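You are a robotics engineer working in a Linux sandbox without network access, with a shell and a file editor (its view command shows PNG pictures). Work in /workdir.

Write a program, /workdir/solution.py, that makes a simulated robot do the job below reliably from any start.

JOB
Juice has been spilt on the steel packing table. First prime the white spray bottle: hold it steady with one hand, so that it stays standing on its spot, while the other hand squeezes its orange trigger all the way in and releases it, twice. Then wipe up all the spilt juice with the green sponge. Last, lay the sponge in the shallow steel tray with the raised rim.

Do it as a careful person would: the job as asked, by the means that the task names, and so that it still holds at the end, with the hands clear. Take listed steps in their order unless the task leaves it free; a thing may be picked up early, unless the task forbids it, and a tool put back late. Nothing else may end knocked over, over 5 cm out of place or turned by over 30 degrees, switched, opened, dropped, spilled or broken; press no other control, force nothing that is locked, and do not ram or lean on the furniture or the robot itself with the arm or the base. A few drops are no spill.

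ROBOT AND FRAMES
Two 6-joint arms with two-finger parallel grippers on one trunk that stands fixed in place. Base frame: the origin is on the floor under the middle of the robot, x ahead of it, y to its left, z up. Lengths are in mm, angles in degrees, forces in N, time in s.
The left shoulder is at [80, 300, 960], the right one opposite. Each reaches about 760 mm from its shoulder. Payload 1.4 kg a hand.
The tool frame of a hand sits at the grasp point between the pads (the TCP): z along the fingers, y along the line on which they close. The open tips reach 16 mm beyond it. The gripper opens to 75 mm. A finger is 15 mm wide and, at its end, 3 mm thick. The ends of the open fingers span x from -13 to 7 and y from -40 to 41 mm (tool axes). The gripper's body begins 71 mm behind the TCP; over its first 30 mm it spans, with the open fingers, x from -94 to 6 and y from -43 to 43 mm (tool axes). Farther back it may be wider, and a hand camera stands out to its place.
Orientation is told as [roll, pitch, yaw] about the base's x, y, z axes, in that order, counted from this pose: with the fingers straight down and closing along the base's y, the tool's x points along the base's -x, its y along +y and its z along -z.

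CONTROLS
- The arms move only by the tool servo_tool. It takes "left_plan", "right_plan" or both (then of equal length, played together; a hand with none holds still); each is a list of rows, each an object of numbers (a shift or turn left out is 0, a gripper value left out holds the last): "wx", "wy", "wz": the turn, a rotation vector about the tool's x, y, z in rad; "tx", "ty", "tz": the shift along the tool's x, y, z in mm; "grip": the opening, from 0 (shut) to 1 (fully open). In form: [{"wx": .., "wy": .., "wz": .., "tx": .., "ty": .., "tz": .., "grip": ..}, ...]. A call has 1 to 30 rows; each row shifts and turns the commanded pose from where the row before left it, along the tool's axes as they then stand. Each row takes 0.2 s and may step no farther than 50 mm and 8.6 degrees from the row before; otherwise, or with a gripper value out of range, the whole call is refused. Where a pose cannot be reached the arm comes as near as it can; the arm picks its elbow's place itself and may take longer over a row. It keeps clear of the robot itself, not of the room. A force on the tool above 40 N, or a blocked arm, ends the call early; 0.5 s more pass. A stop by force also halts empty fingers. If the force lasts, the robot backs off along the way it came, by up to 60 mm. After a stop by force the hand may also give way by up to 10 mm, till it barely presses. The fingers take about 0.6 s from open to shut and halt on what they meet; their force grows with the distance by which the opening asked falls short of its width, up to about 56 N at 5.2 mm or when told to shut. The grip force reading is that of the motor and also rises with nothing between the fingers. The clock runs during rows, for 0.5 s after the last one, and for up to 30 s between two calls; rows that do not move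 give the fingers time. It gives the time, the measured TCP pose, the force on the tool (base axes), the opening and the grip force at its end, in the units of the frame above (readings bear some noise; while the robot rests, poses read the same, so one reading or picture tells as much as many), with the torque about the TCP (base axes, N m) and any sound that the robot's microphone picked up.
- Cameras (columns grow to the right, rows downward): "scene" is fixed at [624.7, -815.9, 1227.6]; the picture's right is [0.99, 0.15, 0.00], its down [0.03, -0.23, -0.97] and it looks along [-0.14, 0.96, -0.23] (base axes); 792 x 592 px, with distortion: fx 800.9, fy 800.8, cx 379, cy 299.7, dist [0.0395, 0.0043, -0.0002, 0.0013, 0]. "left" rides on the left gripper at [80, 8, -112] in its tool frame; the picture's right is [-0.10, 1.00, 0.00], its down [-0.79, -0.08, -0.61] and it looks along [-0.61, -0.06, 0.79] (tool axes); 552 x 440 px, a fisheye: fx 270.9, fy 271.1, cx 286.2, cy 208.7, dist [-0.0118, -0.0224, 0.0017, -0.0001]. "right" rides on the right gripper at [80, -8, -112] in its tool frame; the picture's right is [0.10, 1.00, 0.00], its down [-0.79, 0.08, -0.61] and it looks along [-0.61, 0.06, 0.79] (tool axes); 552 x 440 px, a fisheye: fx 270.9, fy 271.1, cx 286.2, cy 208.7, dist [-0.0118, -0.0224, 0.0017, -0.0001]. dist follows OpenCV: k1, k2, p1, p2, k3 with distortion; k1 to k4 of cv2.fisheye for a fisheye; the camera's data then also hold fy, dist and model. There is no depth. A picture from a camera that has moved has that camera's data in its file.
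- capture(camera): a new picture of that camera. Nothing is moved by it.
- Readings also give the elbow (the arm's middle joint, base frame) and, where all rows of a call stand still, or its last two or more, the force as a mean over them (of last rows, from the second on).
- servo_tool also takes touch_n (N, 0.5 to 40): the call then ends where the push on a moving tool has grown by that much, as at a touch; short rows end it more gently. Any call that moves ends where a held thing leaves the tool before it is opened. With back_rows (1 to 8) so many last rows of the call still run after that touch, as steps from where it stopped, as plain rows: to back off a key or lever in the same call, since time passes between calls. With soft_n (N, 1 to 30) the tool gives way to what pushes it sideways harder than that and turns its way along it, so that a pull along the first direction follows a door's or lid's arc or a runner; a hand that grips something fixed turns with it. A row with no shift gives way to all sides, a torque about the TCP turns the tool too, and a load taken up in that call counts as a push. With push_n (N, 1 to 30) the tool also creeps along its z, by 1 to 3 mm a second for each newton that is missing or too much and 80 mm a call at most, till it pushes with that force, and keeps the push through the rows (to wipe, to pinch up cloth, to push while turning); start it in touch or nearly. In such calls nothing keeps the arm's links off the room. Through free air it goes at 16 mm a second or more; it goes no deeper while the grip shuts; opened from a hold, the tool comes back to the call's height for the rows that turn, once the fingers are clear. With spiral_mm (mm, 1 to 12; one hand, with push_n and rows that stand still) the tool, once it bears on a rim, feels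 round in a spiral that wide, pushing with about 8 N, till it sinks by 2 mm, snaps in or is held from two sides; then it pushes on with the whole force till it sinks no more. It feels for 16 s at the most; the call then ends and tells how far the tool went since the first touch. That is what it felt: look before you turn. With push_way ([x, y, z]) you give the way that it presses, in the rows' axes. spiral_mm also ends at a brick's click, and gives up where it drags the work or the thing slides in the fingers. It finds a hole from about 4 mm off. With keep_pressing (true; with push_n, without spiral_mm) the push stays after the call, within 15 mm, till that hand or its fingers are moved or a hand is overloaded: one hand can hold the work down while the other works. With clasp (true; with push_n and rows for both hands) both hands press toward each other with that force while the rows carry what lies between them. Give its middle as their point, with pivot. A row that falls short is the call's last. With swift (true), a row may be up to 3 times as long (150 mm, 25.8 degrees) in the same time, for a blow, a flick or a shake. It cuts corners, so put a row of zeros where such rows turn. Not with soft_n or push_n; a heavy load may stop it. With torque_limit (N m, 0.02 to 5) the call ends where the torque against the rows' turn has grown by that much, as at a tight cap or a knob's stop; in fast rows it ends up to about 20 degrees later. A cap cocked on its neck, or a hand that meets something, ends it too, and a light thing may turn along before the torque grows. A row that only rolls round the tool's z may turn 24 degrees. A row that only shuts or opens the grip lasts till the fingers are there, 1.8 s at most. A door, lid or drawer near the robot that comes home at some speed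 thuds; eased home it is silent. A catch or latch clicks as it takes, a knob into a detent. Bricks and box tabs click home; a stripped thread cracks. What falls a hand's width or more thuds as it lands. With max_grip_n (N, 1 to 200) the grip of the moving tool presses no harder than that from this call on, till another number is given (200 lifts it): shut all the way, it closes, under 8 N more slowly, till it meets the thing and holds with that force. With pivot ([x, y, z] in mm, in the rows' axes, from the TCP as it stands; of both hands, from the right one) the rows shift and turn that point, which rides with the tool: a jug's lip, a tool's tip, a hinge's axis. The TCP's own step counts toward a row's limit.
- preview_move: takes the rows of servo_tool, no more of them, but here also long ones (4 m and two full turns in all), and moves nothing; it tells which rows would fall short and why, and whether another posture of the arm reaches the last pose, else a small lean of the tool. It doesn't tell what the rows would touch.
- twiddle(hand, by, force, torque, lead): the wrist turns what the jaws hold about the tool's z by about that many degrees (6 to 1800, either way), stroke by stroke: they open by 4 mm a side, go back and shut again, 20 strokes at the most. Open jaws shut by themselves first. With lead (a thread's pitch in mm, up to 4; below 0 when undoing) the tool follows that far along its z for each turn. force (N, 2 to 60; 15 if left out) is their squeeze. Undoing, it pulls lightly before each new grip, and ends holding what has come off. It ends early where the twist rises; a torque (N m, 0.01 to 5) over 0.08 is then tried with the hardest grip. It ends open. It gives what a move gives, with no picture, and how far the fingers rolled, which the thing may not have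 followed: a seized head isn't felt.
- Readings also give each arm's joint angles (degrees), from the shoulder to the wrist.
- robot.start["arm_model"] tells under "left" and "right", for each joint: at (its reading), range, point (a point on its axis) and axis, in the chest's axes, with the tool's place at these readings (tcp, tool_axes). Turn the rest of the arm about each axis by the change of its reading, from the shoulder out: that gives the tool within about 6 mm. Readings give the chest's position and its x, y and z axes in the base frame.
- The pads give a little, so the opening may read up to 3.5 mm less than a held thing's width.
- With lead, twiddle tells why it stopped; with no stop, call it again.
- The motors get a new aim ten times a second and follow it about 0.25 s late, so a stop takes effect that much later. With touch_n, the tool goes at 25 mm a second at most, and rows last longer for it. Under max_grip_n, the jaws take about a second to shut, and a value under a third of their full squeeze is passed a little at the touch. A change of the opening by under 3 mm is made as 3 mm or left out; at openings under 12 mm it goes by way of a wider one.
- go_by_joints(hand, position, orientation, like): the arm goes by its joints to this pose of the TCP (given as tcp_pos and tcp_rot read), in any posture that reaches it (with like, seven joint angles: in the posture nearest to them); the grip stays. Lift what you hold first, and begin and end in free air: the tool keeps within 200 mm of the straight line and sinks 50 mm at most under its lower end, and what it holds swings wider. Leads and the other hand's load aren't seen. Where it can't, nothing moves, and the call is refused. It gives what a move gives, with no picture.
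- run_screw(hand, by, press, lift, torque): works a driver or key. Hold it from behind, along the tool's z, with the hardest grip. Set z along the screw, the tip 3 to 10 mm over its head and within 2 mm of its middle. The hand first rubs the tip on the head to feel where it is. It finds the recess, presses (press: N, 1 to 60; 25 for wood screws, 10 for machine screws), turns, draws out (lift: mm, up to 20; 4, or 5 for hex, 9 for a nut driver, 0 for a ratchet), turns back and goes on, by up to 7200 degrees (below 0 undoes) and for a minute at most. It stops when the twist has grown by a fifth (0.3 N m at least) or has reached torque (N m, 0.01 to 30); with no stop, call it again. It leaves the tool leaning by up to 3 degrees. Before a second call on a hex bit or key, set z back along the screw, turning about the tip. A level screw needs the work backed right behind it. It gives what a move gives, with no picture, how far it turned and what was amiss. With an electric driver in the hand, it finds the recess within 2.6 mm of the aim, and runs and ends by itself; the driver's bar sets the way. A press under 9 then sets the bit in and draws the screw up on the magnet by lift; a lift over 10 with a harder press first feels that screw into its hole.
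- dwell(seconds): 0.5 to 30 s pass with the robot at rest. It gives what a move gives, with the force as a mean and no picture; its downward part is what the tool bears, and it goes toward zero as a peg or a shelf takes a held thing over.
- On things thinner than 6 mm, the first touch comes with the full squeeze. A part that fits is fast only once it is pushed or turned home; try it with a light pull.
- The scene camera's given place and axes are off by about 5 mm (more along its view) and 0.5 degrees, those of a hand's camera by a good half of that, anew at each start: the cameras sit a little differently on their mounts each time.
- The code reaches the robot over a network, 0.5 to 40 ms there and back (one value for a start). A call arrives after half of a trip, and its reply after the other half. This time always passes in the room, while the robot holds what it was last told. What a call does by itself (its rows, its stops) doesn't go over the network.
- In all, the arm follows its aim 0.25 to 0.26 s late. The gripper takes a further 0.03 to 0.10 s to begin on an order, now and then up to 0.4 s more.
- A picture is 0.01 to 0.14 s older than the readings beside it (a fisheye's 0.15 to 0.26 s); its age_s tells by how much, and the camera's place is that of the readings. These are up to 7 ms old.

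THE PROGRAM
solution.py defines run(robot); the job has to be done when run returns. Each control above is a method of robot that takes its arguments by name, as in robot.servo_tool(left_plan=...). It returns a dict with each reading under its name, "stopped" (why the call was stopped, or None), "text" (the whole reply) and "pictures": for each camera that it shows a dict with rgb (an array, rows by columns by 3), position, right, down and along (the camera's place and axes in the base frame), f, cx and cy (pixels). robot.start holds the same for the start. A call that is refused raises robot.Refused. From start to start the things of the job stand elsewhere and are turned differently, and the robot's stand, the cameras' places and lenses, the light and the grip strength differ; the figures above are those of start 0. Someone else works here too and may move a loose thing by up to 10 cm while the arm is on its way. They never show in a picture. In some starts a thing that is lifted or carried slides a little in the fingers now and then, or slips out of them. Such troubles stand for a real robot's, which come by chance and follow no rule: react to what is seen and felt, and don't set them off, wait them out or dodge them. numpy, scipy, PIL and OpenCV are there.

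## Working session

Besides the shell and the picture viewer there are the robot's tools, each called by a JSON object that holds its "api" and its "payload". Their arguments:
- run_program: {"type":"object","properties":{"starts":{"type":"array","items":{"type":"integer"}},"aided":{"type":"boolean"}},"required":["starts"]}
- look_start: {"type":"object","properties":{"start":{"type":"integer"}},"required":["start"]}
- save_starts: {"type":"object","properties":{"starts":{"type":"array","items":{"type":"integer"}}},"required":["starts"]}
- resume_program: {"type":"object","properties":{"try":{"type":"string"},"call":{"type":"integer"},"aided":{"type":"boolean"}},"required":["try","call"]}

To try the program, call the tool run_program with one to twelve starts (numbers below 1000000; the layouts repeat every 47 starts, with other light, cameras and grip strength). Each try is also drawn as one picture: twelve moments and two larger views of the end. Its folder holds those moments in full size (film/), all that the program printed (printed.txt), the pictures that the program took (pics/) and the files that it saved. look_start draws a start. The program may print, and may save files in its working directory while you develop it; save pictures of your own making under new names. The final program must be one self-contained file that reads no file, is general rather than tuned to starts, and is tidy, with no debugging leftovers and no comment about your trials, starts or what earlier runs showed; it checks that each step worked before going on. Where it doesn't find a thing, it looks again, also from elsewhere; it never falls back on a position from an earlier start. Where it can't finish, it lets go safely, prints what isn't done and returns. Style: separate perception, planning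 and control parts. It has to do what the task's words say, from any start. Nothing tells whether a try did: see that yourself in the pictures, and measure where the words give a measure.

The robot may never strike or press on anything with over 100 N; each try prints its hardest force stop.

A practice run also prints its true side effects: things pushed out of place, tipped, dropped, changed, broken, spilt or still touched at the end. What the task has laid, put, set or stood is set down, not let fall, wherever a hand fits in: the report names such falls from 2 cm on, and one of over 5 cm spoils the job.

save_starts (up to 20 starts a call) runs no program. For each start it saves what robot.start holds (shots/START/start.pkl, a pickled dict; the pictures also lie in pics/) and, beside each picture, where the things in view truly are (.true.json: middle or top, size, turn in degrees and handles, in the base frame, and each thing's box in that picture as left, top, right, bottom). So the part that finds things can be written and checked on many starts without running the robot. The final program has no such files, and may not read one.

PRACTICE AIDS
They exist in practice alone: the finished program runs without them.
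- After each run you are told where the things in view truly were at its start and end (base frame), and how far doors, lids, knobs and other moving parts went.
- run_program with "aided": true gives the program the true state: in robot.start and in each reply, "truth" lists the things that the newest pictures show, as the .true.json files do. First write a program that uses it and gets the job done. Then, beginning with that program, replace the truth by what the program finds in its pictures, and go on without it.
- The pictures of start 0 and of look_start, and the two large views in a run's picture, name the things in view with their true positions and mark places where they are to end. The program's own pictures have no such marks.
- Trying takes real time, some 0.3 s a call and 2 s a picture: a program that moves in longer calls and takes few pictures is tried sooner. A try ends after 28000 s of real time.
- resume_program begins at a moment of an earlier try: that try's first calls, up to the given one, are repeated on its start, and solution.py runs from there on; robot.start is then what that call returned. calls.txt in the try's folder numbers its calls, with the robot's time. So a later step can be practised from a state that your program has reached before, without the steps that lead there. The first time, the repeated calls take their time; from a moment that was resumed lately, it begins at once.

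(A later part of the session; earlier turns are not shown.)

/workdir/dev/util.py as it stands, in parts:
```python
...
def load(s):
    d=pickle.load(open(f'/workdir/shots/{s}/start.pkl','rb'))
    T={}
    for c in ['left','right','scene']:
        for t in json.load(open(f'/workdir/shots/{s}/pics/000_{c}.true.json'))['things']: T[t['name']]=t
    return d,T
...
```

```bash
cd /workdir && for r in 038_start344 038_start351 038_start371 038_start377; do echo == $r; cat runs/$r/log.txt | cut -c1-220; done
```

```text
== 038_start344
6 9s find sealer [0.86, 0.82] [0.78, 0.75]
6 9s find sponge [1.0, 0.98] [0.53, 0.73]
6 9s tray 0.39016286 [ 603.5 -198. ] 83.0
6 9s spill 1350 [532. -58. 900.] [630.   8. 900.]
10 20s track sealer 0.72 280 [ 3.8  3.8  5.7 -0.4  0.  -1. ]
10 20s track sealer 0.73 284 [-6.   2.6 -4.3 -0.1 -0.1  1.3]
10 20s find bottle [0.76, 0.75] [0.71, 0.74]
12 29s find bottle [0.76, 0.64] [0.74, 0.66]
12 29s plan 3.06 left az-180 dip12 r0 z256 | az-97 dip-24 r0 z203
12 29s carry left az175 dip-20 r0 z252 [-140.   -80.   -44.8]
15 50s track bottle 0.58 181 [-9.7 -3.2 -3.  -0.   0.  -0.6]
17 52s track bottle 0.47 163 [-6.3  2.   4.   0.1 -0.   0.6]
17 52s find bottle [0.18] [0.18]
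17 52s SETBACK priming the bottle the bottle is not where it was
21 61s track sealer 0.72 283 [ 3.5  2.3  2.2 -0.3 -0.  -1.2]
21 61s track sealer 0.73 292 [-5.6 -4.3  2.8 -0.1 -0.1  0.9]
21 61s find bottle [0.73, 0.71] [0.71, 0.7]
23 69s find bottle [0.72, 0.6] [0.71, 0.62]
23 69s plan 2.38 left az-180 dip12 r0 z256 | az-90 dip-16 r0 z202
23 69s carry left az175 dip-20 r0 z252 [-160.   -60.   -44.8]
26 87s track bottle 0.55 187 [-5.8 -2.9 -0.8  0.1 -0.  -0.5]
28 89s track bottle 0.53 162 [-3.7  1.9  6.4  0.1 -0.   0.8]
31 92s track bottle 0.49 157 [-3.   3.8 -0.6  0.   0.   0.4]
38 98s track bottle 0.52 135 [-4.2 -0.2 -3.3 -0.  -0.  -0.3]
41 101s track bottle 0.53 135 [-2.5  0.7 -3.1 -0.  -0.  -0.6]
47 106s track bottle 0.53 137 [-1.   0.3 -1.   0.  -0.  -0.9]
49 109s hold 24.8 23.8 43.1
50 109s track bottle 0.54 117 [-0.1  2.5  0.1  0.  -0.   0.3]
66 126s TRUTH way [ 820.7  185.3  917.  -173.5] est [ 818.4  186.7  907.2 -173.5] sealer [760.4  18.2 900.   89.8] [ 822.  188. 1035.] yaw 7.0 tilt 0 foot 900.0 trig -0.0
67 126s slide 0.0 6.94 [3.8, -0.6, -7.4]
71 132s slide 5.21 15.87 [-0.8, -0.6, -11.1]
73 136s slide 5.79 18.42 [13.0, -1.9, -5.5]
75 139s slide 5.22 18.29 [11.0, -1.7, -6.5]
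79 144s slide 5.77 20.23 [1.4, -1.2, -7.4]
82 148s slide 5.79 21.83 [9.8, 0.2, -6.4]
84 150s slide 6.17 20.69 [9.1, -0.3, -6.8]
86 153s slide 5.84 22.59 [7.5, -0.1, -8.3]
88 155s slide 5.87 21.73 [9.0, -0.2, -7.7]
90 158s slide 5.65 22.18 [9.2, 0.3, -7.3]
92 160s slide 5.64 21.96 [7.7, -0.9, -7.3]
94 161s slide 5.47 23.07 [-6.2, 1.4, -9.3]
97 164s slide 5.73 20.08 [-3.6, 2.0, -8.1]
100 166s slide 6.51 22.42 [6.4, -0.7, -6.5]
102 168s slide 6.17 23.16 [-6.0, 1.6, -9.9]
105 172s TRUTH way [664.6 125.8 917.  146.4] est [667.  125.2 925.9 145.9] sealer [760.2  17.8 900.   89.7] [ 667.  126. 1052.] yaw -34.0 tilt 1 foot 917.0 trig -0.0
106 172s slide 4.69 25.81 [-1.9, -0.1, -7.1]
108 178s TRUTH lowered bottle [ 665.  126. 1036.] yaw -35.0 tilt 1 foot 900.0 trig -0.0
112 182s TRUTH released [ 662.  126. 1035.] yaw -35.0 tilt 0 foot 900.0 trig -0.0
116 189s track sealer 0.73 226 [ 1.1  4.3  2.6 -0.2 -0.  -1.7]
116 189s track sealer 0.74 260 [-4.6 -2.2  1.6 -0.1 -0.1  1. ]
116 189s find bottle [0.86, 0.82] [0.87, 0.77]
116 189s plan 2.9 left az-180 dip12 r0 z256 | az-90 dip-24 r0 z201
119 198s track bottle 0.8 199 [ 2.5  2.  -0.8  0.1  0.  -0.4]
121 200s track bottle 0.78 195 [ 3.4  0.3 -0.2  0.  -0.   0.3]
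123 201s track bottle 0.68 209 [ 2.4 -0.5 -1.5  0.1 -0.  -0. ]
125 203s track bottle 0.85 246 [-1.2  2.2 -0.8  0.2 -0.1  0.5]
127 205s track bottle 0.78 265 [-1.5 -2.2 -1.4  0.1 -0.1 -0.6]
131 209s track bottle 0.8 264 [ 1.2 -0.  -0.8  0.2 -0.1  0. ]
134 211s track bottle 0.78 253 [-0.1 -0.4 -0.6  0.2 -0.1  0. ]
137 214s track bottle 0.88 252 [ 0.5  0.6 -0.5  0.1 -0.1 -0.4]
140 218s hold 24.8 24.1 17.4
141 218s track bottle 0.87 192 [ 0.1 -0.4 -0.3  0.1  0.  -0.1]
143 224s track bottle 0.72 166 [ 4.8  3.9 16.8 -0.1 -0.1  1. ]
143 224s squeeze az-90 dip-16 r0 z202
145 226s track bottle 0.77 189 [ 1.4  1.3  2.4 -0.  -0.   0.2]
149 230s track bottle 0.67 193 [ 2.3  1.2  2.9 -0.  -0.1  0.6]
152 233s track bottle 0.66 194 [ 2.6  3.   4.3 -0.  -0.1 -0.3]
156 236s track bottle 0.72 199 [ 2.5  0.9  2.3 -0.  -0.   0.4]
160 240s track bottle 0.86 176 [ 0.6  1.5  2.8 -0.1 -0.1  0.8]
163 244s servo stop right stopped in row 1 (right hand): the held thing left the tool; the commanded pose is now the measured one []
165 246s squeezed 64.4 52.5 36.6
166 246s TRUTH squeezed [ 661.  126. 1035.] yaw -35.0 tilt 0 foot 900.0 trig 20.0
170 250s track bottle 0.89 153 [ 1.3 -2.3  1.4  0.  -0.1  0.5]
174 254s servo stop right stopped in row 1 (right hand): the held thing left the tool; the commanded pose is now the measured one []
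176 256s squeezed 64.4 52.5 39.5
177 256s TRUTH squeezed [ 661.  125. 1035.] yaw -36.0 tilt 0 foot 900.0 trig 20.0
181 260s track bottle 0.9 147 [ 2.  -1.8  1.3 -0.1 -0.2  0.3]
185 269s TRUTH lowered bottle [ 662.  126. 1035.] yaw -35.0 tilt 0 foot 900.0 trig -0.0
192 279s track sealer 0.7 222 [ 2.5 -0.9  3.5 -0.2 -0.  -1.9]
192 279s track sealer 0.72 260 [-3.4 -4.2 -3.8 -0.1 -0.1  0.8]
192 279s find bottle [0.87, 0.84] [0.82, 0.86]
192 279s astray 167.48 46.75
192 279s carry left az-170 dip-24 r0 z251 [165.9  66.1  42.5]
195 288s track bottle 0.86 193 [-0.7  2.4  2.1  0.  -0.  -0.4]
197 290s track bottle 0.81 181 [-3.1  1.   1.1  0.1 -0.   0.2]
199 292s track bottle 0.68 196 [-5.7  4.1  0.1  0.1 -0.   0. ]
201 294s track bottle 0.75 223 [-9.4  4.9 -3.6  0.3 -0.2 -0.3]
205 298s track bottle 0.68 236 [-5.2  0.9 -2.1  0.2 -0.1  0.6]
211 303s track bottle 0.74 227 [-2.   1.4 -1.9  0.2 -0.2  0.7]
214 306s track bottle 0.7 221 [ 1.   0.  -0.3  0.2 -0.1  0.3]
218 309s track bottle 0.74 216 [-0.2  2.2 -1.7  0.2 -0.1  0.8]
220 312s hold 24.8 23.8 42.7
221 312s track bottle 0.8 156 [ 0.9 -2.9  0.7  0.2 -0.1 -0.3]
233 325s TRUTH way [666.4 122.8 917.  154.7] est [662.2 121.3 915.7 154.3] sealer [763.   19.6 900.   89.7] [ 665.  124. 1045.] yaw -26.0 tilt 1 foot 910.0 trig -0.0
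234 325s slide -1.08 15.29 [-0.8, 1.5, -11.7]
237 329s slide -3.99 15.67 [3.7, -0.8, -7.6]
238 332s servo stop left stopped in row 3 (left hand): the held thing left the tool; the commanded pose is now the measured one []
238 332s SETBACK leaving the bottle on its spot the bottle is not in the hand
240 338s TRUTH lowered bottle [ 668.  150. 1035.] yaw -25.0 tilt 0 foot 900.0 trig -0.0
247 349s track sealer 0.74 230 [ 0.  -5.3  6.4 -0.2 -0.  -0.7]
247 349s track sealer 0.7 292 [-2.7 -0.7  0.4 -0.1 -0.1  1.3]
247 349s find bottle [0.84, 0.84] [0.87, 0.81]
247 349s astray 156.35 36.51
247 349s carry left az-170 dip-24 r0 z251 [163.   40.7  32.3]
250 358s track bottle 0.84 196 [-0.2  2.1 -1.   0.   0.  -0.7]
252 359s track bottle 0.76 177 [ 0.8  0.5  1.1 -0.   0.  -0.1]
254 361s track bottle 0.74 187 [-2.7  1.6  0.8  0.1 -0.1 -0.1]
256 363s track bottle 0.79 221 [-9.   4.2 -2.4  0.4 -0.1 -0.7]
259 366s track bottle 0.68 227 [-0.9  1.4 -1.1  0.2 -0.1  0.2]
263 370s track bottle 0.77 227 [-3.2 -1.1 -3.2  0.2 -0.1  0.9]
268 374s track bottle 0.74 222 [ 1.   0.8  0.   0.2 -0.1  0.5]
272 377s track bottle 0.79 217 [-0.2  0.7 -0.3  0.3 -0.1  0.6]
274 380s hold 24.8 23.8 41.9
275 380s track bottle 0.85 157 [-0.6 -3.4 -0.8  0.  -0.  -0.7]
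286 394s servo stop left stopped in row 3 (left hand): the held thing left the tool; the commanded pose is now the measured one []
286 394s SETBACK leaving the bottle on its spot the bottle is not in the hand
288 401s TRUTH lowered bottle [ 669.  147. 1035.] yaw -17.0 tilt 0 foot 900.0 trig -0.0
295 412s track sealer 0.73 229 [ 1.5 -3.6  5.2 -0.1 -0.  -0.6]
295 412s track sealer 0.73 287 [-3.2  0.4  0.4 -0.1 -0.1  1. ]
295 412s find bottle [0.82, 0.8] [0.79, 0.81]
295 412s astray 156.15 27.52
295 412s carry left az-170 dip-24 r0 z251 [162.3  42.4  23.4]
298 421s track bottle 0.81 203 [ 1.   0.5  2.2 -0.1  0.   0.5]
300 422s track bottle 0.79 188 [-1.4 -2.3 -0.3 -0.1  0.  -0.8]
302 424s track bottle 0.7 200 [-2.3 -0.7  1.1  0.2 -0.1 -1. ]
304 426s track bottle 0.84 217 [-8.4  2.  -2.6  0.4 -0.1 -0.9]
307 429s track bottle 0.82 228 [-2.8  4.  -1.3  0.4 -0.1 -0.4]
314 435s track bottle 0.81 227 [-1.6  0.4 -1.9  0.2 -0.1  0.4]
319 440s track bottle 0.74 223 [ 1.2  1.3  0.5  0.2 -0.1  0.3]
323 443s track bottle 0.77 216 [-0.8  2.5 -2.1  0.3 -0.1  0.6]
325 446s hold 24.8 23.8 41.6
326 446s track bottle 0.8 164 [ 1.3 -3.3 -0.6  0.1 -0.  -1.1]
338 459s TRUTH way [669.9 146.1 917.  172.3] est [667.9 144.3 915.7 172. ] sealer [760.9  19.5 900.   89.9] [ 673.  149. 1044.] yaw -7.0 tilt 1 foot 908.0 trig -0.0
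339 459s slide -0.88 15.37 [-0.6, 1.3, -10.9]
340 461s servo stop left stopped in row 3 (left hand): the held thing left the tool; the commanded pose is now the measured one []
340 461s SETBACK leaving the bottle on its spot the bottle is not in the hand
342 467s TRUTH lowered bottle [ 676.  154. 1035.] yaw -7.0 tilt 0 foot 900.0 trig -0.0
349 478s track sealer 0.7 237 [ 0.3 -3.9  6.2 -0.1 -0.  -0.4]
349 478s track sealer 0.69 290 [-3.8 -0.2  3.1 -0.1 -0.1  0.7]
349 478s find bottle [0.83, 0.76] [0.81, 0.72]
349 478s astray 148.79 18.53
349 478s carry left az-180 dip-20 r0 z252 [152.8  34.3  14.5]
352 487s track bottle 0.8 194 [ 0.1 -0.   0.1  0.1  0.   0.8]
354 489s track bottle 0.8 183 [ 0.6 -0.9  1.3 -0.1  0.  -0.1]
356 491s track bottle 0.64 191 [-4.2 -0.  -0.  -0.1  0.   0.9]
358 492s track bottle 0.69 228 [-6.1  0.7 -1.4  0.2 -0.  -0.2]
361 495s track bottle 0.78 244 [-2.2  3.9 -2.5  0.2 -0.  -1. ]
364 498s track bottle 0.84 225 [-1.1  0.4 -0.9  0.1 -0.1 -0.5]
367 500s track bottle 0.8 218 [ 0.3  0.1  0.6  0.1 -0.1 -0.5]
369 502s track bottle 0.74 211 [ 1.5  0.   0.6 -0.1  0.  -0.2]
371 505s hold 24.8 23.8 43.2
372 505s track bottle 0.79 175 [-0.3 -0.1 -0.3  0.1 -0.  -0.9]
384 518s TRUTH way [673.8 151.5 917.  172. ] est [671.4 154.9 914.6 172.3] sealer [760.1  19.5 900.   89.9] [ 678.  156. 1043.] yaw -7.0 tilt 1 foot 907.0 trig -0.0
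385 518s slide -0.46 14.32 [-0.8, 0.2, -10.6]
386 520s servo stop left stopped in row 3 (left hand): the held thing left the tool; the commanded pose is now the measured one []
386 520s SETBACK leaving the bottle on its spot the bottle is not in the hand
388 526s TRUTH lowered bottle [ 681.  157. 1035.] yaw -9.0 tilt 0 foot 900.0 trig -0.0
395 536s track sealer 0.74 239 [ 0.2 -2.2  4.5 -0.1 -0.  -0.1]
395 536s track sealer 0.7 281 [-5.4 -0.1  1.3 -0.1 -0.1  0.7]
395 536s find bottle [0.84, 0.72] [0.84, 0.68]
395 536s astray 142.98 20.31
395 536s carry left az-180 dip-20 r0 z252 [147.6  30.8  16.2]
398 546s track bottle 0.83 194 [-0.8 -0.9 -0.3  0.1  0.   0.7]
400 547s track bottle 0.8 189 [ 0.3  0.8  0.6  0.   0.  -0. ]
402 549s track bottle 0.64 190 [-4.3  1.1 -0.8  0.   0.  -0. ]
404 551s track bottle 0.75 225 [-7.1  2.1 -0.9 -0.  -0.   0.9]
406 553s track bottle 0.83 228 [-3.3 -1.1 -1.2  0.1 -0.  -0. ]
410 556s track bottle 0.78 228 [-0.7  2.6 -0.1  0.2 -0.1 -0.6]
415 561s track bottle 0.83 218 [ 0.3  0.1 -0.2  0.  -0.   0.1]
417 562s track bottle 0.8 213 [ 1.1  0.4  0.7 -0.  -0.  -0.1]
419 566s hold 24.8 23.8 43.6
420 566s track bottle 0.78 172 [ 0.7 -0.7 -0.8  0.1 -0.  -0.9]
432 580s servo stop left stopped in row 2 (left hand): the held thing left the tool; the commanded pose is now the measured one []
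432 580s SETBACK leaving the bottle on its spot the bottle is not in the hand
434 587s TRUTH lowered bottle [ 686.  156. 1035.] yaw -8.0 tilt 0 foot 900.0 trig -0.0
441 597s track sealer 0.75 235 [ 2.3 -3.5  5.1 -0.  -0.  -0.5]
441 597s track sealer 0.71 277 [-4.8 -1.5  1.3 -0.1 -0.1  0.6]
441 597s find bottle [0.84, 0.74] [0.85, 0.7]
441 597s astray 138.5 19.39
441 597s carry left az-180 dip-20 r0 z252 [142.5  33.   15.3]
444 606s track bottle 0.86 194 [-0.6  2.  -1.   0.1  0.   0.9]
446 608s track bottle 0.82 177 [-0.2 -0.6 -1.1  0.1  0.  -0.3]
448 609s track bottle 0.61 191 [-4.2  0.2  0.8 -0.1  0.   0.7]
450 611s track bottle 0.67 236 [-7.3  2.8 -0.9  0.2 -0.  -0.6]
454 615s track bottle 0.8 229 [-2.8  1.7 -1.6  0.2 -0.1 -0.5]
457 618s track bottle 0.82 224 [-0.4  0.6 -0.8  0.1 -0.1 -0.4]
459 619s track bottle 0.85 216 [ 0.2 -0.1  0.1  0.  -0.1  0.1]
461 620s track bottle 0.8 215 [ 0.8  0.1  0.3 -0.1 -0.   0.1]
464 624s hold 24.8 23.8 44.6
465 624s track bottle 0.81 163 [-0.6  0.8  0.4  0.1 -0.1 -1.3]
478 638s TRUTH way [683.8 153.6 917.  170.9] est [684.1 153.2 921.3 170.9] sealer [759.   19.5 900.   90. ] [ 689.  157. 1050.] yaw -8.0 tilt 1 foot 915.0 trig -0.0
479 638s slide -1.08 20.93 [-0.3, 0.0, -10.6]
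482 641s slide -1.3 20.47 [0.9, -0.3, -6.7]
484 642s slide -1.32 17.4 [6.6, -1.5, -8.2]
487 645s slide -1.7 15.86 [-6.2, 0.6, -9.1]
489 646s slide -2.23 18.97 [-7.8, 0.8, -9.4]
491 648s slide -2.48 18.67 [-12.8, 0.6, -11.3]
493 651s slide -2.01 16.8 [-7.9, -0.2, -10.5]
495 653s slide -2.87 15.25 [-8.5, 0.8, -9.5]
497 656s slide -2.38 16.27 [-8.9, 1.1, -9.1]
500 661s slide -0.41 15.91 [3.0, 0.0, -5.9]
502 664s slide -0.58 14.61 [-9.1, 2.5, -9.5]
505 666s slide -1.29 15.26 [10.3, -0.1, -6.1]
509 671s slide 0.0 17.47 [-5.4, 0.7, -8.5]
512 676s TRUTH way [ 828.5  186.1  917.  -172.8] est [ 827.3  187.2  917.8 -172.3] sealer [759.   19.3 900.   90. ] [ 829.  182. 1044.] yaw 9.0 tilt 2 foot 908.0 trig -0.0
513 676s slide 0.0 17.69 [-11.5, 3.9, -8.2]
515 684s TRUTH lowered bottle [ 828.  183. 1035.] yaw 9.0 tilt 1 foot 900.0 trig -0.0
519 688s TRUTH released [ 829.  183. 1035.] yaw 9.0 tilt 0 foot 900.0 trig -0.0
523 695s track sealer 0.69 282 [ 1.5  1.1  2.9 -0.4  0.  -1.6]
523 695s track sealer 0.73 293 [-2.7 -0.8  1.3 -0.1 -0.1  0.8]
523 695s find bottle [0.76, 0.72] [0.7, 0.73]
525 703s find bottle [0.75, 0.66] [0.74, 0.67]
525 703s astray 9.6 1.93
== 038_start351
6 9s find sealer [0.86, 0.81] [0.78, 0.74]
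6 9s find sponge [1.0, 1.0] [0.72, 0.54]
6 9s tray 0.3910812 [ 606. -214.] 174.0
6 9s spill 1298 [534. -52. 900.] [630.  12. 900.]
10 20s track sealer 0.76 277 [ 0.2  6.1 -0.5 -0.1 -0.  -1.1]
10 20s track sealer 0.82 281 [-6.4  1.   3.5 -0.1 -0.   1.4]
10 20s find bottle [0.56, 0.34] [0.63, 0.36]
14 28s track sealer 0.83 247 [ 0.6 -3.4 -0.4 -0.1  0.  -0.5]
14 28s track sealer 0.83 290 [-4.2  3.8  3.8 -0.2 -0.   0.1]
14 28s find bottle [0.89, 0.45] [0.89, 0.71]
16 38s find bottle [0.82, 0.44] [0.81, 0.7]
16 38s plan 2.31 right az0 dip0 r0 z135 | az-97 dip-16 r0 z202
16 38s carry left az-15 dip-16 r0 z252 [-140.   -48.    14.9]
19 50s track bottle 0.74 123 [ 0.1  0.8  2.2  0.  -0.  -1.3]
21 52s track bottle 0.8 91 [ 0.9  1.4  3.3  0.1 -0.   0.8]
23 54s track bottle 0.75 110 [ 1.8  3.5  1.7  0.1 -0.   0.1]
26 57s track bottle 0.82 116 [ 0.8  1.2  0.8  0.  -0.1 -0.5]
30 60s track bottle 0.71 125 [ 2.9  0.5  1.6  0.  -0.1  0.6]
39 69s track bottle 0.81 131 [ 0.7  2.4  3.6  0.1 -0.1 -0.1]
46 77s hold 24.8 24.1 42.7
47 77s track bottle 0.72 94 [ 3.7  1.4  2.8  0.1 -0.  -2.3]
63 96s SETBACK priming the bottle the bottle does not come off the table
65 102s TRUTH lowered bottle [ 812.  214. 1036.] yaw -173.0 tilt 2 foot 899.0 trig -0.0
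72 114s track sealer 0.77 278 [ 1.6 -0.1 -1.4 -0.2 -0.  -1.2]
72 114s track sealer 0.79 281 [-4.5 -4.4  1.7 -0.1 -0.1  0.9]
72 114s find bottle [0.68, 0.6] [0.71, 0.79]
74 121s find bottle [0.71, 0.68] [0.78, 0.7]
74 121s plan 2.06 right az0 dip0 r0 z135 | az-97 dip-16 r0 z202
74 121s carry left az0 dip-16 r0 z252 [-126.5  -59.3   29.6]
< truncated lines 245-338 >
... 0.3  0.4 -2.   0.1 -0.   0.2]
363 482s track sealer 0.78 267 [-3.9  1.1  2.2 -0.1 -0.   0.6]
363 482s find bottle [0.88, 0.84] [0.9, 0.79]
363 482s astray 150.12 33.47
363 482s carry left az-15 dip-20 r0 z252 [136.2  59.2 -45.2]
366 496s track bottle 0.29 19 [ 0.2 -3.1 -1.2  0.   0.   0.5]
366 496s find bottle [] []
368 498s track bottle 0.67 62 [ 2.  -1.   2.  -0.   0.   0.1]
370 499s track bottle 0.83 94 [-0.6 -0.1  0.7  0.  -0.  -0.2]
372 500s track bottle 0.74 117 [-0.5 -0.9 -0.6 -0.1 -0.1  0.5]
375 503s track bottle 0.79 148 [ 1.1  2.5  2.  -0.1 -0.1  0.2]
382 510s track bottle 0.83 168 [ 1.2 -0.2  0.1 -0.2 -0.1  0.5]
385 512s track bottle 0.8 160 [ 0.6 -0.7  0.4 -0.1 -0.1 -0.2]
388 514s track bottle 0.79 151 [ 0.7  0.4  0.7 -0.2 -0.1 -0.3]
390 518s hold 24.8 24.1 42.1
391 518s track bottle 0.8 124 [ 2.   3.6 -1.   0.1  0.1  3.4]
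400 527s TRUTH way [692.4 150.7 917.   42.8] est [693.  151.6 916.2  42.7] sealer [770.9  22.8 900.   90. ] [ 690.  153. 1047.] yaw -140.0 tilt 1 foot 911.0 trig -0.0
401 527s slide 8.27 16.28 [4.8, -3.6, -7.7]
402 527s slide 0.3 16.28 [4.8, -3.6, -7.7]
406 531s slide 2.02 19.54 [-5.9, 3.8, -8.6]
409 534s slide 7.37 19.51 [4.8, -3.6, -7.9]
413 539s slide -1.59 21.68 [2.0, -1.8, -8.3]
415 542s slide 0.38 19.95 [-9.6, 3.6, -9.6]
420 546s slide 0.69 17.89 [-1.7, 0.9, -10.2]
423 550s slide -0.62 15.36 [1.1, -0.8, -8.3]
426 552s slide 3.84 17.05 [-7.2, 2.2, -8.2]
429 556s slide 3.76 15.8 [-20.4, 4.5, -12.1]
433 561s slide 2.74 13.74 [1.1, -0.2, -8.8]
436 564s slide 3.36 14.53 [-19.1, 4.0, -9.7]
438 565s slide 3.89 13.79 [-11.6, 2.4, -9.6]
441 569s TRUTH way [822.6 210.7 917.    9.5] est [825.6 209.8 913.9   9.5] sealer [770.8  22.9 900.   90. ] [ 815.  207. 1036.] yaw -174.0 tilt 2 foot 899.0 trig -0.0
442 569s slide 4.31 13.81 [9.0, -1.3, -5.3]
444 576s TRUTH lowered bottle [ 813.  208. 1036.] yaw -173.0 tilt 2 foot 899.0 trig -0.0
448 581s TRUTH released [ 807.  206. 1035.] yaw -174.0 tilt 0 foot 900.0 trig -0.0
452 588s track sealer 0.74 277 [-0.6  1.3 -1.5 -0.2  0.  -1.4]
452 588s track sealer 0.81 281 [-4.1 -0.4  1.  -0.1 -0.1  0.9]
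452 588s find bottle [0.67, 0.65] [0.79, 0.76]
454 596s find bottle [0.69, 0.62] [0.71, 0.75]
454 596s astray 13.38 14.45
== 038_start371
6 9s find sealer [0.83, 0.82] [0.76, 0.74]
6 9s find sponge [1.0, 0.98] [0.53, 0.72]
6 9s tray 0.3658525 [ 614. -198.] 176.5
6 9s spill 1297 [532. -54. 900.] [628.  10. 900.]
10 20s track sealer 0.72 273 [ 1.7  6.8  2.  -0.1 -0.  -1.6]
10 20s track sealer 0.83 275 [-4.1  1.8  2.5 -0.1 -0.   1.1]
10 20s find bottle [0.79, 0.42] [0.79, 0.75]
12 29s find bottle [0.8, 0.54] [0.8, 0.58]
12 29s plan 2.38 right az0 dip0 r0 z135 | az-97 dip-16 r0 z202
12 29s carry left az-5 dip-12 r0 z253 [-140.   -24.    44.8]
15 42s track bottle 0.68 82 [ 1.7 -4.1 -0.7  0.   0.   0. ]
17 44s track bottle 0.54 66 [-0.   0.2  0.2  0.  -0.   0.8]
22 48s track bottle 0.52 66 [ 0.5  3.3  0.5  0.1 -0.   1.7]
27 53s track bottle 0.7 71 [ 0.1  1.1  0.4  0.  -0.   1.1]
33 58s track bottle 0.73 86 [-1.8  1.8 -0.5  0.1 -0.1 -0.3]
39 64s track bottle 0.76 87 [-0.4  0.9  0.2  0.1 -0.1  0. ]
41 67s hold 24.8 23.9 43.3
42 67s track bottle 0.69 90 [ 0.4  0.8  1.4  0.  -0.1 -0.5]
60 86s TRUTH way [817.  179.9 917.   -5.6] est [813.  179.3 920.5  -5.7] sealer [761.2  20.1 900.   90.2] [ 817.  179. 1045.] yaw 175.0 tilt 0 foot 910.0 trig -0.0
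61 86s slide 0.0 20.11 [19.9, -3.7, -4.3]
66 92s slide 0.0 18.63 [-12.2, 2.1, -11.2]
69 96s slide -0.25 14.89 [8.9, -1.4, -7.2]
72 100s slide -1.23 19.76 [12.6, -1.1, -4.2]
74 104s slide -1.76 20.88 [10.4, -0.6, -5.4]
76 105s slide -1.36 20.81 [11.2, -3.0, -5.4]
78 106s slide -1.08 23.04 [9.7, -2.3, -4.7]
80 109s slide -1.17 23.61 [9.4, -3.0, -5.7]
82 112s slide -0.76 23.43 [12.2, -2.3, -4.6]
85 116s slide -1.22 23.52 [-1.6, -0.1, -7.7]
88 120s slide -0.32 22.02 [-8.7, 5.2, -10.9]
92 124s slide -0.88 24.01 [-4.9, 4.5, -9.8]
95 126s slide -0.59 22.11 [-7.7, 5.4, -10.1]
97 127s slide -0.82 21.56 [-5.0, 4.0, -9.4]
102 132s TRUTH way [678.9 157.8 917.   44.4] est [679.8 157.2 918.4  44.2] sealer [761.1  20.8 900.   90.2] [ 686.  161. 1052.] yaw -135.0 tilt 1 foot 916.0 trig -0.0
103 132s slide -0.62 18.29 [7.4, -6.2, -6.4]
105 136s TRUTH lowered bottle [ 682.  164. 1035.] yaw -134.0 tilt 1 foot 900.0 trig -0.0
109 141s TRUTH released [ 681.  167. 1035.] yaw -134.0 tilt 0 foot 900.0 trig -0.0
113 149s track sealer 0.69 212 [-0.3  1.4  3.9 -0.1  0.  -1.2]
113 149s track sealer 0.82 274 [ 1.7 -2.2  0.8 -0.2 -0.1  0.9]
113 149s find bottle [0.81, 0.77] [0.85, 0.79]
113 149s plan 2.23 right az0 dip0 r0 z135 | az-97 dip-16 r0 z202
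116 158s track bottle 0.86 124 [ 3.4  0.6 -1.3 -0.1 -0.  -3.4]
118 160s track bottle 0.87 127 [-0.8  1.  -1.3 -0.1 -0.   0.1]
120 162s track bottle 0.86 152 [-1.8 -2.2 -0.1 -0.1 -0.   0.4]
122 163s track bottle 0.87 170 [-2.6 -0.3  0.4 -0.   0.1  0.3]
126 167s track bottle 0.9 169 [-3.4  1.3 -0.4  0.   0.1  0.3]
131 172s track bottle 0.89 158 [-0.8 -0.7 -0.6 -0.   0.  -0.7]
133 173s track bottle 0.9 153 [-0.1 -0.  -1.5 -0.  -0.  -0.7]
135 175s track bottle 0.93 131 [-1.9  0.2  0.2 -0.  -0.  -0.2]
139 180s hold 41.53 45.2 16.4
140 180s track bottle 0.94 122 [-0.6 -0.2 -0.4 -0.2 -0.1  0.1]
142 185s track bottle 0.77 267 [-1.1  0.2 -4.3 -0.1  0.1 -0.1]
142 185s squeeze az-97 dip-16 r0 z202
143 185s track bottle 0.73 267 [ 0.4 -0.7  1.2 -0.   0.   0.5]
146 188s track bottle 0.73 277 [ 0.6 -0.1  1.9 -0.1  0.  -0.6]
150 192s track bottle 0.79 290 [-0.2 -0.  -1.2 -0.   0.  -0.2]
157 198s track bottle 0.74 295 [ 0.3  0.  -0.   0.  -0.  -0.1]
161 202s track bottle 0.73 206 [ 0.1  0.3  0.4  0.1 -0.1  0.5]
165 206s servo stop left stopped in row 1 (left hand): the held thing left the tool; the commanded pose is now the measured one []
167 209s squeezed 64.9 52.4 44.9
168 209s TRUTH squeezed [ 681.  167. 1035.] yaw -134.0 tilt 0 foot 900.0 trig 20.0
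172 212s track bottle 0.75 213 [ 0.1  0.1  0.5 -0.   0.   0.5]
175 216s servo stop left stopped in row 1 (left hand): the held thing left the tool; the commanded pose is now the measured one []
177 219s squeezed 64.9 52.0 40.2
178 219s TRUTH squeezed [ 681.  167. 1035.] yaw -134.0 tilt 0 foot 900.0 trig 20.0
182 222s track bottle 0.78 220 [ 0.7  0.2  0.4 -0.  -0.1 -0.4]
186 230s TRUTH lowered bottle [ 681.  167. 1035.] yaw -135.0 tilt 0 foot 900.0 trig -0.0
193 241s track sealer 0.65 209 [ 2.2 -1.1  0.3 -0.1 -0.  -1.6]
193 241s track sealer 0.82 269 [-0.3 -0.6  1.9 -0.1 -0.   0.7]
193 241s find bottle [0.84, 0.71] [0.87, 0.7]
193 241s astray 141.35 46.62
193 241s carry left az-5 dip-16 r0 z252 [144.1  18.6 -46.4]
196 251s track bottle 0.12 8 [-1.4  0.4 -1.  -0.  -0.   0.4]
196 251s find bottle [0.17] [0.1]
198 254s track bottle 0.58 32 [-0.1  0.9 -0.3  0.   0.  -1.4]
200 256s track bottle 0.82 74 [-1.1 -0.1 -0.3 -0.  -0.  -0.5]
202 258s track bottle 0.75 118 [ 0.1 -0.2  0.6 -0.2 -0.2  0.1]
205 261s track bottle 0.78 128 [ 0.7  3.8  0.2 -0.1 -0.1  0.3]
211 267s track bottle 0.75 141 [ 1.1  0.6  0.3 -0.1 -0.1  0.4]
217 272s track bottle 0.82 144 [ 0.8 -0.  -0.2 -0.1 -0.1  0.1]
222 277s track bottle 0.81 150 [ 0.4 -0.9 -0.5 -0.1 -0.1 -0.2]
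224 279s hold 24.8 23.9 43.5
225 279s track bottle 0.82 133 [ 0.6  1.8 -0.1 -0.  -0.1  2.8]
235 290s TRUTH way [678.4 163.9 917.   43.1] est [677.6 165.  916.9  42.9] sealer [760.6  19.9 900.   90.2] [ 683.  168. 1046.] yaw -139.0 tilt 1 foot 910.0 trig -0.0
236 290s slide -0.13 16.76 [0.8, -0.7, -10.5]
239 292s slide 0.29 20.61 [2.2, -0.8, -7.8]
242 295s slide 0.04 20.79 [-0.3, 0.4, -7.0]
244 298s slide -0.12 18.1 [-10.0, 5.1, -9.4]
248 303s slide -0.69 14.92 [2.1, -0.3, -13.1]
251 308s slide -0.08 15.2 [7.8, -2.1, -6.1]
254 312s slide -0.02 16.51 [-2.4, 0.3, -5.8]
258 316s slide -0.12 14.08 [-0.2, 0.7, -7.2]
262 320s slide 0.2 13.5 [-4.1, 0.6, -11.3]
264 324s slide -0.5 19.2 [-11.9, 1.0, -9.6]
267 328s slide -0.86 18.01 [15.5, -2.0, -3.4]
272 334s slide 0.0 15.61 [-3.8, 0.2, -10.5]
277 340s TRUTH way [821.  180.9 917.   -0.1] est [817.5 180.9 917.2  -0.2] sealer [760.5  19.7 900.   90.2] [ 824.  181. 1045.] yaw 178.0 tilt 1 foot 909.0 trig -0.0
278 340s slide 0.0 17.23 [-8.0, 1.5, -8.9]
280 347s TRUTH lowered bottle [ 823.  181. 1035.] yaw 178.0 tilt 1 foot 900.0 trig -0.0
284 352s TRUTH released [ 823.  184. 1035.] yaw 178.0 tilt 0 foot 900.0 trig -0.0
288 358s track sealer 0.72 269 [-0.2  1.7  1.  -0.2  0.  -1.5]
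288 358s track sealer 0.84 274 [-1.7  0.2 -0.1 -0.1 -0.   0.9]
288 358s find bottle [0.79, 0.35] [0.77, 0.71]
290 366s find bottle [0.8, 0.64] [0.78, 0.66]
290 366s astray 0.83 1.34
== 038_start377
6 9s find sealer [0.92, 0.83] [0.84, 0.76]
6 9s find sponge [1.0, 1.0] [0.73, 0.52]
6 9s tray 0.45435447 [ 546.3 -193.8] 174.0
6 9s spill 1320 [534. -56. 900.] [634.  10. 900.]
10 19s track sealer 0.74 281 [ 0.9  6.2 -0.8 -0.2  0.  -1. ]
10 19s track sealer 0.77 295 [-5.  -3.  -2.4 -0.2 -0.1  0.5]
10 19s find bottle [0.75, 0.66] [0.79, 0.77]
12 28s find bottle [0.78, 0.75] [0.81, 0.79]
12 28s plan 2.68 right az0 dip0 r0 z135 | az-90 dip-8 r0 z201
12 28s carry left az-5 dip-16 r0 z252 [-140.   -60.    29.8]
15 41s track bottle 0.8 108 [-1.8 -3.   0.1 -0.1  0.   0.1]
17 43s track bottle 0.69 94 [ 0.1  0.5  2.3 -0.   0.   1.4]
20 46s track bottle 0.72 106 [-2.2  2.6 -0.3  0.  -0.  -2.1]
23 48s track bottle 0.69 125 [-1.4 -0.   0.3  0.1 -0.1 -2.9]
25 50s track bottle 0.76 133 [-0.2  1.   1.2  0.1 -0.1 -2. ]
28 52s track bottle 0.8 132 [ 0.   1.2 -0.   0.2 -0.1 -1.3]
30 56s hold 24.8 23.9 50.1
31 56s track bottle 0.74 126 [ 1.2  1.6  0.8  0.2 -0.1 -1. ]
48 74s TRUTH way [823.1 212.3 917.    1.3] est [823.6 212.  920.    1.2] sealer [767.   21.2 900.   90. ] [ 824.  217. 1048.] yaw -178.0 tilt 1 foot 912.0 trig -0.0
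49 74s slide -0.9 19.84 [9.9, -2.2, -7.6]
50 74s slide -0.9 19.75 [9.9, -2.2, -7.6]
54 81s slide -0.91 20.58 [-5.8, 0.8, -9.4]
57 86s slide -1.05 21.51 [-11.1, 2.0, -10.2]
62 90s slide -1.02 19.88 [-3.1, 1.2, -7.9]
65 93s slide -1.15 23.19 [5.2, -0.7, -9.2]
67 94s slide -1.16 23.48 [10.1, -2.4, -6.2]
69 96s slide -1.14 22.41 [8.9, -2.2, -5.5]
72 100s slide -1.15 23.52 [-4.9, 1.1, -8.9]
75 104s slide 0.03 23.78 [4.8, -1.9, -8.6]
79 109s slide -0.78 23.49 [-5.8, 3.0, -8.6]
81 110s slide -1.23 24.63 [-7.3, 5.1, -8.8]
84 114s TRUTH way [684.3 152.5 917.   38.1] est [683.7 151.5 918.8  38.8] sealer [767.   22.3 900.   90. ] [ 680.  153. 1047.] yaw -140.0 tilt 3 foot 909.0 trig -0.0
85 114s slide 9.47 19.02 [3.9, -3.2, -6.8]
85 114s SETBACK priming the bottle the bottle has slid in the fingers
87 119s TRUTH lowered bottle [ 677.  153. 1036.] yaw -140.0 tilt 2 foot 899.0 trig -0.0
94 132s track sealer 0.72 219 [ 0.3 -0.  -1.6 -0.1  0.  -0.3]
94 132s track sealer 0.75 287 [-0.6 -3.6  0.3 -0.2 -0.1 -0. ]
94 132s find bottle [0.88, 0.69] [0.91, 0.69]
94 132s plan 1.79 right az0 dip0 r0 z135 | az-97 dip-8 r0 z198
97 142s track bottle 0.75 117 [-0.1 -1.1  4.6 -0.   0.  -1.9]
99 143s track bottle 0.82 126 [-0.7 -0.3  2.9 -0.1  0.  -0.5]
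101 145s track bottle 0.82 151 [-2.4 -0.4  3.2 -0.1 -0.   0. ]
103 146s track bottle 0.8 174 [-2.   2.   3.5 -0.1 -0.1  0.9]
107 150s track bottle 0.77 161 [ 0.   1.2  4.3 -0.  -0.   0.6]
110 153s track bottle 0.73 156 [ 0.1 -0.2  0.6 -0.   0.   0.8]
112 154s track bottle 0.81 135 [ 0.4  0.6  2.5 -0.1  0.   0.4]
119 161s track bottle 0.69 122 [-4.6 -4.1 -1.   0.  -0.1  2.8]
123 166s hold 41.53 44.8 19.2
124 166s track bottle 0.72 104 [-1.8 -5.2  0.5 -0.   0.   1.5]
126 171s track bottle 0.77 276 [-4.7  0.4 -1.1 -0.1 -0.  -1.4]
126 171s squeeze az-97 dip-8 r0 z198
127 171s track bottle 0.79 280 [-0.4  1.2 -0.8 -0.1  0.  -0.8]
130 174s track bottle 0.78 303 [-0.5  1.8 -0.4 -0.   0.  -0.9]
132 176s track bottle 0.78 314 [-0.5 -0.1  0.2 -0.  -0.  -0.5]
135 178s track bottle 0.77 261 [ 0.2  0.4 -0.4  0.  -0.1  0.1]
137 180s track bottle 0.73 224 [ 0.1 -0.4 -0.2  0.1 -0.1  0.2]
140 184s servo stop left stopped in row 1 (left hand): the held thing left the tool; the commanded pose is now the measured one []
141 185s servo stop left stopped in row 1 (left hand): the held thing left the tool; the commanded pose is now the measured one []
142 186s squeezed 64.9 51.7 47.4
143 186s TRUTH squeezed [ 673.  150. 1035.] yaw -140.0 tilt 0 foot 900.0 trig 20.0
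147 190s track bottle 0.81 216 [ 0.4  1.2  0.7  0.2 -0.2  0.3]
149 192s servo stop left stopped in row 1 (left hand): the held thing left the tool; the commanded pose is now the measured one []
150 193s servo stop left stopped in row 1 (left hand): the held thing left the tool; the commanded pose is now the measured one []
152 195s squeezed 64.9 51.3 47.8
153 195s TRUTH squeezed [ 673.  150. 1035.] yaw -140.0 tilt 0 foot 900.0 trig 20.0
157 199s track bottle 0.8 203 [ 0.3  1.   0.3  0.3 -0.1 -0.1]
161 207s TRUTH lowered bottle [ 673.  150. 1035.] yaw -140.0 tilt 0 foot 900.0 trig -0.0
168 218s track sealer 0.75 211 [ 3.2 -0.9 -0.9 -0.2  0.  -0.7]
168 218s track sealer 0.71 286 [-3.2 -3.7 -3.  -0.1 -0.1  0.6]
168 218s find bottle [0.85, 0.69] [0.88, 0.69]
168 218s astray 159.14 33.53
168 218s carry left az-10 dip-20 r0 z252 [148.9  65.7 -33.4]
171 228s track bottle 0.8 162 [-0.7 -0.4 -1.6 -0.  -0.  -0.5]
173 230s track bottle 0.75 109 [-2.9 -0.  -1.8  0.  -0.  -0.2]
175 232s track bottle 0.96 92 [-1.6  0.7  0.4  0.1  0.1 -0.6]
177 233s track bottle 0.88 123 [-0.8 -0.4 -0.4 -0.1 -0.1 -0.7]
180 236s track bottle 0.79 142 [-0.1  2.2  1.  -0.2 -0.1 -0.1]
185 241s track bottle 0.78 149 [ 0.2 -0.3  0.  -0.1 -0.1 -0.1]
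188 243s track bottle 0.81 153 [ 0.1 -0.4 -0.8 -0.1 -0.1  0.1]
191 246s track bottle 0.77 147 [ 0.4  0.7  0.4 -0.1 -0.1  0.2]
193 249s hold 24.8 23.9 50.0
194 249s track bottle 0.84 122 [ 1.6 -0.7  0.4 -0.  -0.1  1.2]
204 259s TRUTH way [679.6 144.4 917.   30.9] est [678.  145.9 916.8  31.1] sealer [767.9  23.  900.   90.2] [ 676.  149. 1048.] yaw -150.0 tilt 1 foot 912.0 trig -0.0
205 259s slide -0.38 16.67 [1.5, -0.4, -11.0]
208 262s slide -0.47 18.9 [-5.8, 3.6, -8.4]
211 266s slide 0.44 19.76 [-2.5, 2.1, -10.4]
214 268s slide 3.68 22.6 [4.0, -2.3, -6.4]
216 270s slide -0.33 24.81 [-16.3, 6.5, -9.8]
218 272s slide -0.45 19.07 [-9.3, 3.8, -9.3]
220 274s slide -0.19 16.87 [-10.8, 4.0, -9.6]
224 278s slide -0.52 14.29 [0.5, -0.3, -10.3]
227 281s slide -0.52 16.44 [-1.9, -0.6, -6.1]
231 284s slide -0.67 16.42 [11.9, -3.2, -8.7]
234 288s slide -0.31 13.1 [-2.2, 1.1, -8.7]
241 294s slide -0.21 16.22 [3.7, 0.0, -9.0]
245 298s TRUTH way [826.4 213.  917.    6.9] est [823.1 212.7 913.7   6.7] sealer [767.8  23.  900.   90.2] [ 825.  212. 1044.] yaw -174.0 tilt 0 foot 909.0 trig -0.0
246 298s slide 0.08 13.72 [-13.2, 2.9, -9.7]
248 305s TRUTH lowered bottle [ 824.  213. 1035.] yaw -174.0 tilt 0 foot 900.0 trig -0.0
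252 310s TRUTH released [ 823.  213. 1035.] yaw -174.0 tilt 0 foot 900.0 trig -0.0
256 317s track sealer 0.75 283 [-0.1  1.6  0.7 -0.2  0.  -1.2]
256 317s track sealer 0.78 293 [-0.8  0.2 -1.  -0.2 -0.1  0.6]
256 317s find bottle [0.73, 0.62] [0.77, 0.87]
258 325s find bottle [0.76, 0.67] [0.77, 0.76]
258 325s astray 2.76 1.31
```

```bash
cd /workdir && ls runs/038_start344 runs/038_start344/pics | head -40; python3 - <<'E'
import pickle
m=pickle.load(open('runs/038_start344/moves.pkl','rb'))
for rng in [(219,241),(283,288),(336,342),(383,388),(429,434)]:
    for i in range(*rng):
        a,kw,r=m[i]
        if 'left_width' in r:
            p=kw.get('left_plan',[])
            print(i,a,len(p),round(r['time_s'],1),r['left_tcp_pos'],r['left_tcp_rot'],r['left_width'],r['left_finger_force'],r['left_ft_force'],(r['stopped'] or '')[:50])
    print()
print(m[238][2]['text'])
E
```

```text
runs/038_start344:
calls.txt
film
film.png
kept0.pkl
kept120.pkl
kept60.pkl
log.pkl
log.txt
moves.pkl
pics
printed.txt
solution.py
views.pkl

runs/038_start344/pics:
000_left.json
000_left.png
000_right.json
000_right.png
000_scene.json
000_scene.png
006_left.json
006_left.png
007_right.json
007_right.png
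011_left.json
011_left.png
012_right.json
012_right.png
015_left.json
015_left.png
019_left.json
019_left.png
021_left.json
021_left.png
025_left.json
025_left.png
026_right.json
026_right.png
219 servo_tool 2 310.8 [617.0, 142.1, 1169.1] [-177.4, -62.9, 154.9] 37.1 0.0 [-2.0, 1.4, 0.1] 
220 servo_tool 2 312.3 [616.6, 140.3, 1170.1] [-177.2, -62.8, 154.4] 23.8 42.7 [-1.2, -0.1, 0.5] 
222 servo_tool 3 313.9 [617.7, 139.7, 1172.0] [-177.3, -64.1, 154.5] 23.8 42.6 [0.7, -0.4, -4.4] 
223 servo_tool 3 315.1 [618.7, 141.3, 1172.7] [-177.2, -64.5, 154.6] 23.8 42.5 [1.0, -0.6, -5.4] 
224 servo_tool 3 316.2 [619.2, 139.6, 1173.4] [-177.0, -64.7, 154.2] 23.8 42.9 [0.8, 0.7, -4.1] 
225 servo_tool 3 317.3 [619.7, 141.9, 1174.2] [-176.6, -64.7, 154.1] 23.8 42.5 [1.4, -0.8, -5.7] 
226 servo_tool 3 318.5 [619.0, 139.7, 1175.2] [-176.5, -64.7, 153.8] 23.8 42.5 [2.4, -0.7, -7.8] 
227 servo_tool 3 319.6 [618.7, 139.7, 1175.6] [-176.4, -64.6, 153.7] 23.8 42.7 [1.3, -0.2, -7.5] 
228 servo_tool 3 320.8 [619.1, 141.4, 1176.2] [-176.2, -64.6, 153.7] 23.8 42.1 [2.4, -1.0, -8.0] 
229 servo_tool 3 321.9 [618.4, 138.8, 1177.2] [-175.0, -64.7, 152.1] 23.8 42.0 [4.4, 0.2, -8.8] 
230 servo_tool 3 323.0 [618.5, 139.8, 1177.6] [-175.9, -64.7, 153.1] 23.8 43.0 [-0.4, 0.0, -9.0] 
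231 servo_tool 3 324.2 [618.9, 140.7, 1179.2] [-176.1, -64.5, 153.3] 23.8 42.4 [-0.5, -0.6, -12.0] 
232 servo_tool 3 325.3 [616.6, 139.0, 1186.9] [-176.5, -63.6, 153.4] 23.8 42.6 [-0.8, 1.5, -11.7] 
235 servo_tool 3 328.3 [617.0, 154.2, 1193.1] [-177.4, -61.9, 154.3] 23.8 42.4 [5.7, -0.4, -7.4] 
236 servo_tool 2 329.2 [617.1, 155.3, 1187.0] [-177.6, -62.6, 154.8] 23.8 42.6 [3.7, -0.8, -7.6] 
238 servo_tool 3 331.9 [571.3, 178.5, 1293.5] [176.4, -43.2, 160.2] 0.0 41.5 [-1.5, -0.1, -0.4] stopped in row 3 (left hand): the held thing left 
239 servo_tool 27 337.9 [610.9, 170.4, 1067.1] [-175.6, -63.1, 153.5] 0.0 41.2 [-1.2, 1.1, 2.1] 

283 servo_tool 3 390.0 [620.5, 156.7, 1174.9] [-176.3, -65.8, 162.7] 23.8 41.9 [-2.2, 1.6, -9.3] 
284 servo_tool 3 391.1 [621.2, 158.6, 1175.3] [-176.7, -65.8, 163.1] 23.8 41.4 [-4.7, 1.0, -7.8] 
285 servo_tool 3 392.2 [620.5, 157.7, 1176.9] [-176.2, -65.5, 162.9] 23.8 41.4 [-1.6, 0.3, -9.7] 
286 servo_tool 3 394.2 [570.7, 170.8, 1306.8] [-177.6, -42.8, 163.5] 0.0 41.6 [-0.4, -0.3, -0.1] stopped in row 3 (left hand): the held thing left 
287 servo_tool 30 400.7 [611.8, 160.3, 1059.0] [-175.8, -63.4, 162.1] 0.0 41.8 [0.7, -0.2, 1.9] 

336 servo_tool 3 458.0 [619.2, 155.0, 1173.5] [-173.6, -66.0, 169.7] 23.8 41.7 [0.5, -0.3, -10.7] 
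337 servo_tool 3 459.1 [616.6, 152.2, 1180.9] [-173.4, -64.6, 169.2] 23.8 41.3 [-0.6, 1.3, -10.9] 
340 servo_tool 3 461.2 [571.7, 182.6, 1294.9] [-170.9, -43.8, 166.8] 0.9 0.0 [-0.2, -0.4, -0.2] stopped in row 3 (left hand): the held thing left 
341 servo_tool 28 467.3 [610.3, 169.5, 1054.7] [-173.6, -64.6, 168.6] 0.9 0.0 [-0.6, -0.6, 2.1] 

383 servo_tool 3 517.8 [626.7, 158.3, 1180.1] [-174.9, -69.5, 170.8] 23.8 42.8 [-0.8, 0.2, -10.6] 
386 servo_tool 3 520.1 [585.5, 180.8, 1293.0] [-172.3, -48.2, 167.4] 0.0 41.3 [-0.6, -0.5, -0.4] stopped in row 3 (left hand): the held thing left 
387 servo_tool 28 526.3 [609.5, 171.5, 1087.4] [-173.9, -60.9, 168.8] 0.0 41.6 [0.1, -0.2, 1.9] 

429 servo_tool 3 576.2 [630.7, 161.6, 1176.2] [-175.6, -70.2, 169.9] 23.8 43.9 [2.2, -0.2, -8.0] 
430 servo_tool 3 577.3 [630.3, 159.7, 1176.6] [-175.5, -70.1, 169.5] 23.8 43.1 [1.8, -0.4, -10.1] 
431 servo_tool 3 578.4 [629.8, 160.1, 1179.2] [-176.0, -69.8, 170.2] 23.8 43.6 [1.1, -0.2, -10.5] 
432 servo_tool 2 580.2 [586.5, 173.3, 1304.8] [-171.8, -47.8, 166.4] 0.0 41.9 [-0.4, 1.4, -0.2] stopped in row 2 (left hand): the held thing left 
433 servo_tool 30 586.8 [611.3, 165.4, 1085.6] [-173.3, -60.9, 167.7] 0.0 41.2 [0.2, 0.1, 1.8] 

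time_s: 331.9
left_tcp_pos: [571.3, 178.5, 1293.5]
left_tcp_rot: [176.4, -43.2, 160.2]
left_ft_force: [-1.5, -0.1, -0.4]
left_wrist_torque: [0.01, 0.01, 0.01]
left_width: 0.0
left_finger_force: 41.5
left_joint angles: [9.4, 15.3, 0.0, 103.7, -76.8, 79.3, 7.7]
left_elbow: [149.2, 285.0, 1214.7]
right_tcp_pos: [328.2, -338.2, 1142.7]
right_tcp_rot: [3.6, -36.7, -4.6]
right_ft_force: [0.6, 0.4, 1.0]
right_wrist_torque: [0.01, 0.0, 0.0]
right_width: 74.8
right_finger_force: 0.1
right_joint angles: [-12.0, -13.5, 0.0, 82.2, 75.2, 82.1, -6.0]
right_elbow: [18.9, -291.0, 1217.2]
left joints allow a turn about the tool's z of: [120.0, -100.0]
chest position: [-0.1, 0.0, 959.9]
chest axes: [[1.0, 0.0, 0.0], [0.0, 1.0, 0.0], [0.0, 0.0, 1.0]]
stopped in row 3 (left hand): the held thing left the tool; the commanded pose is now the measured one
```

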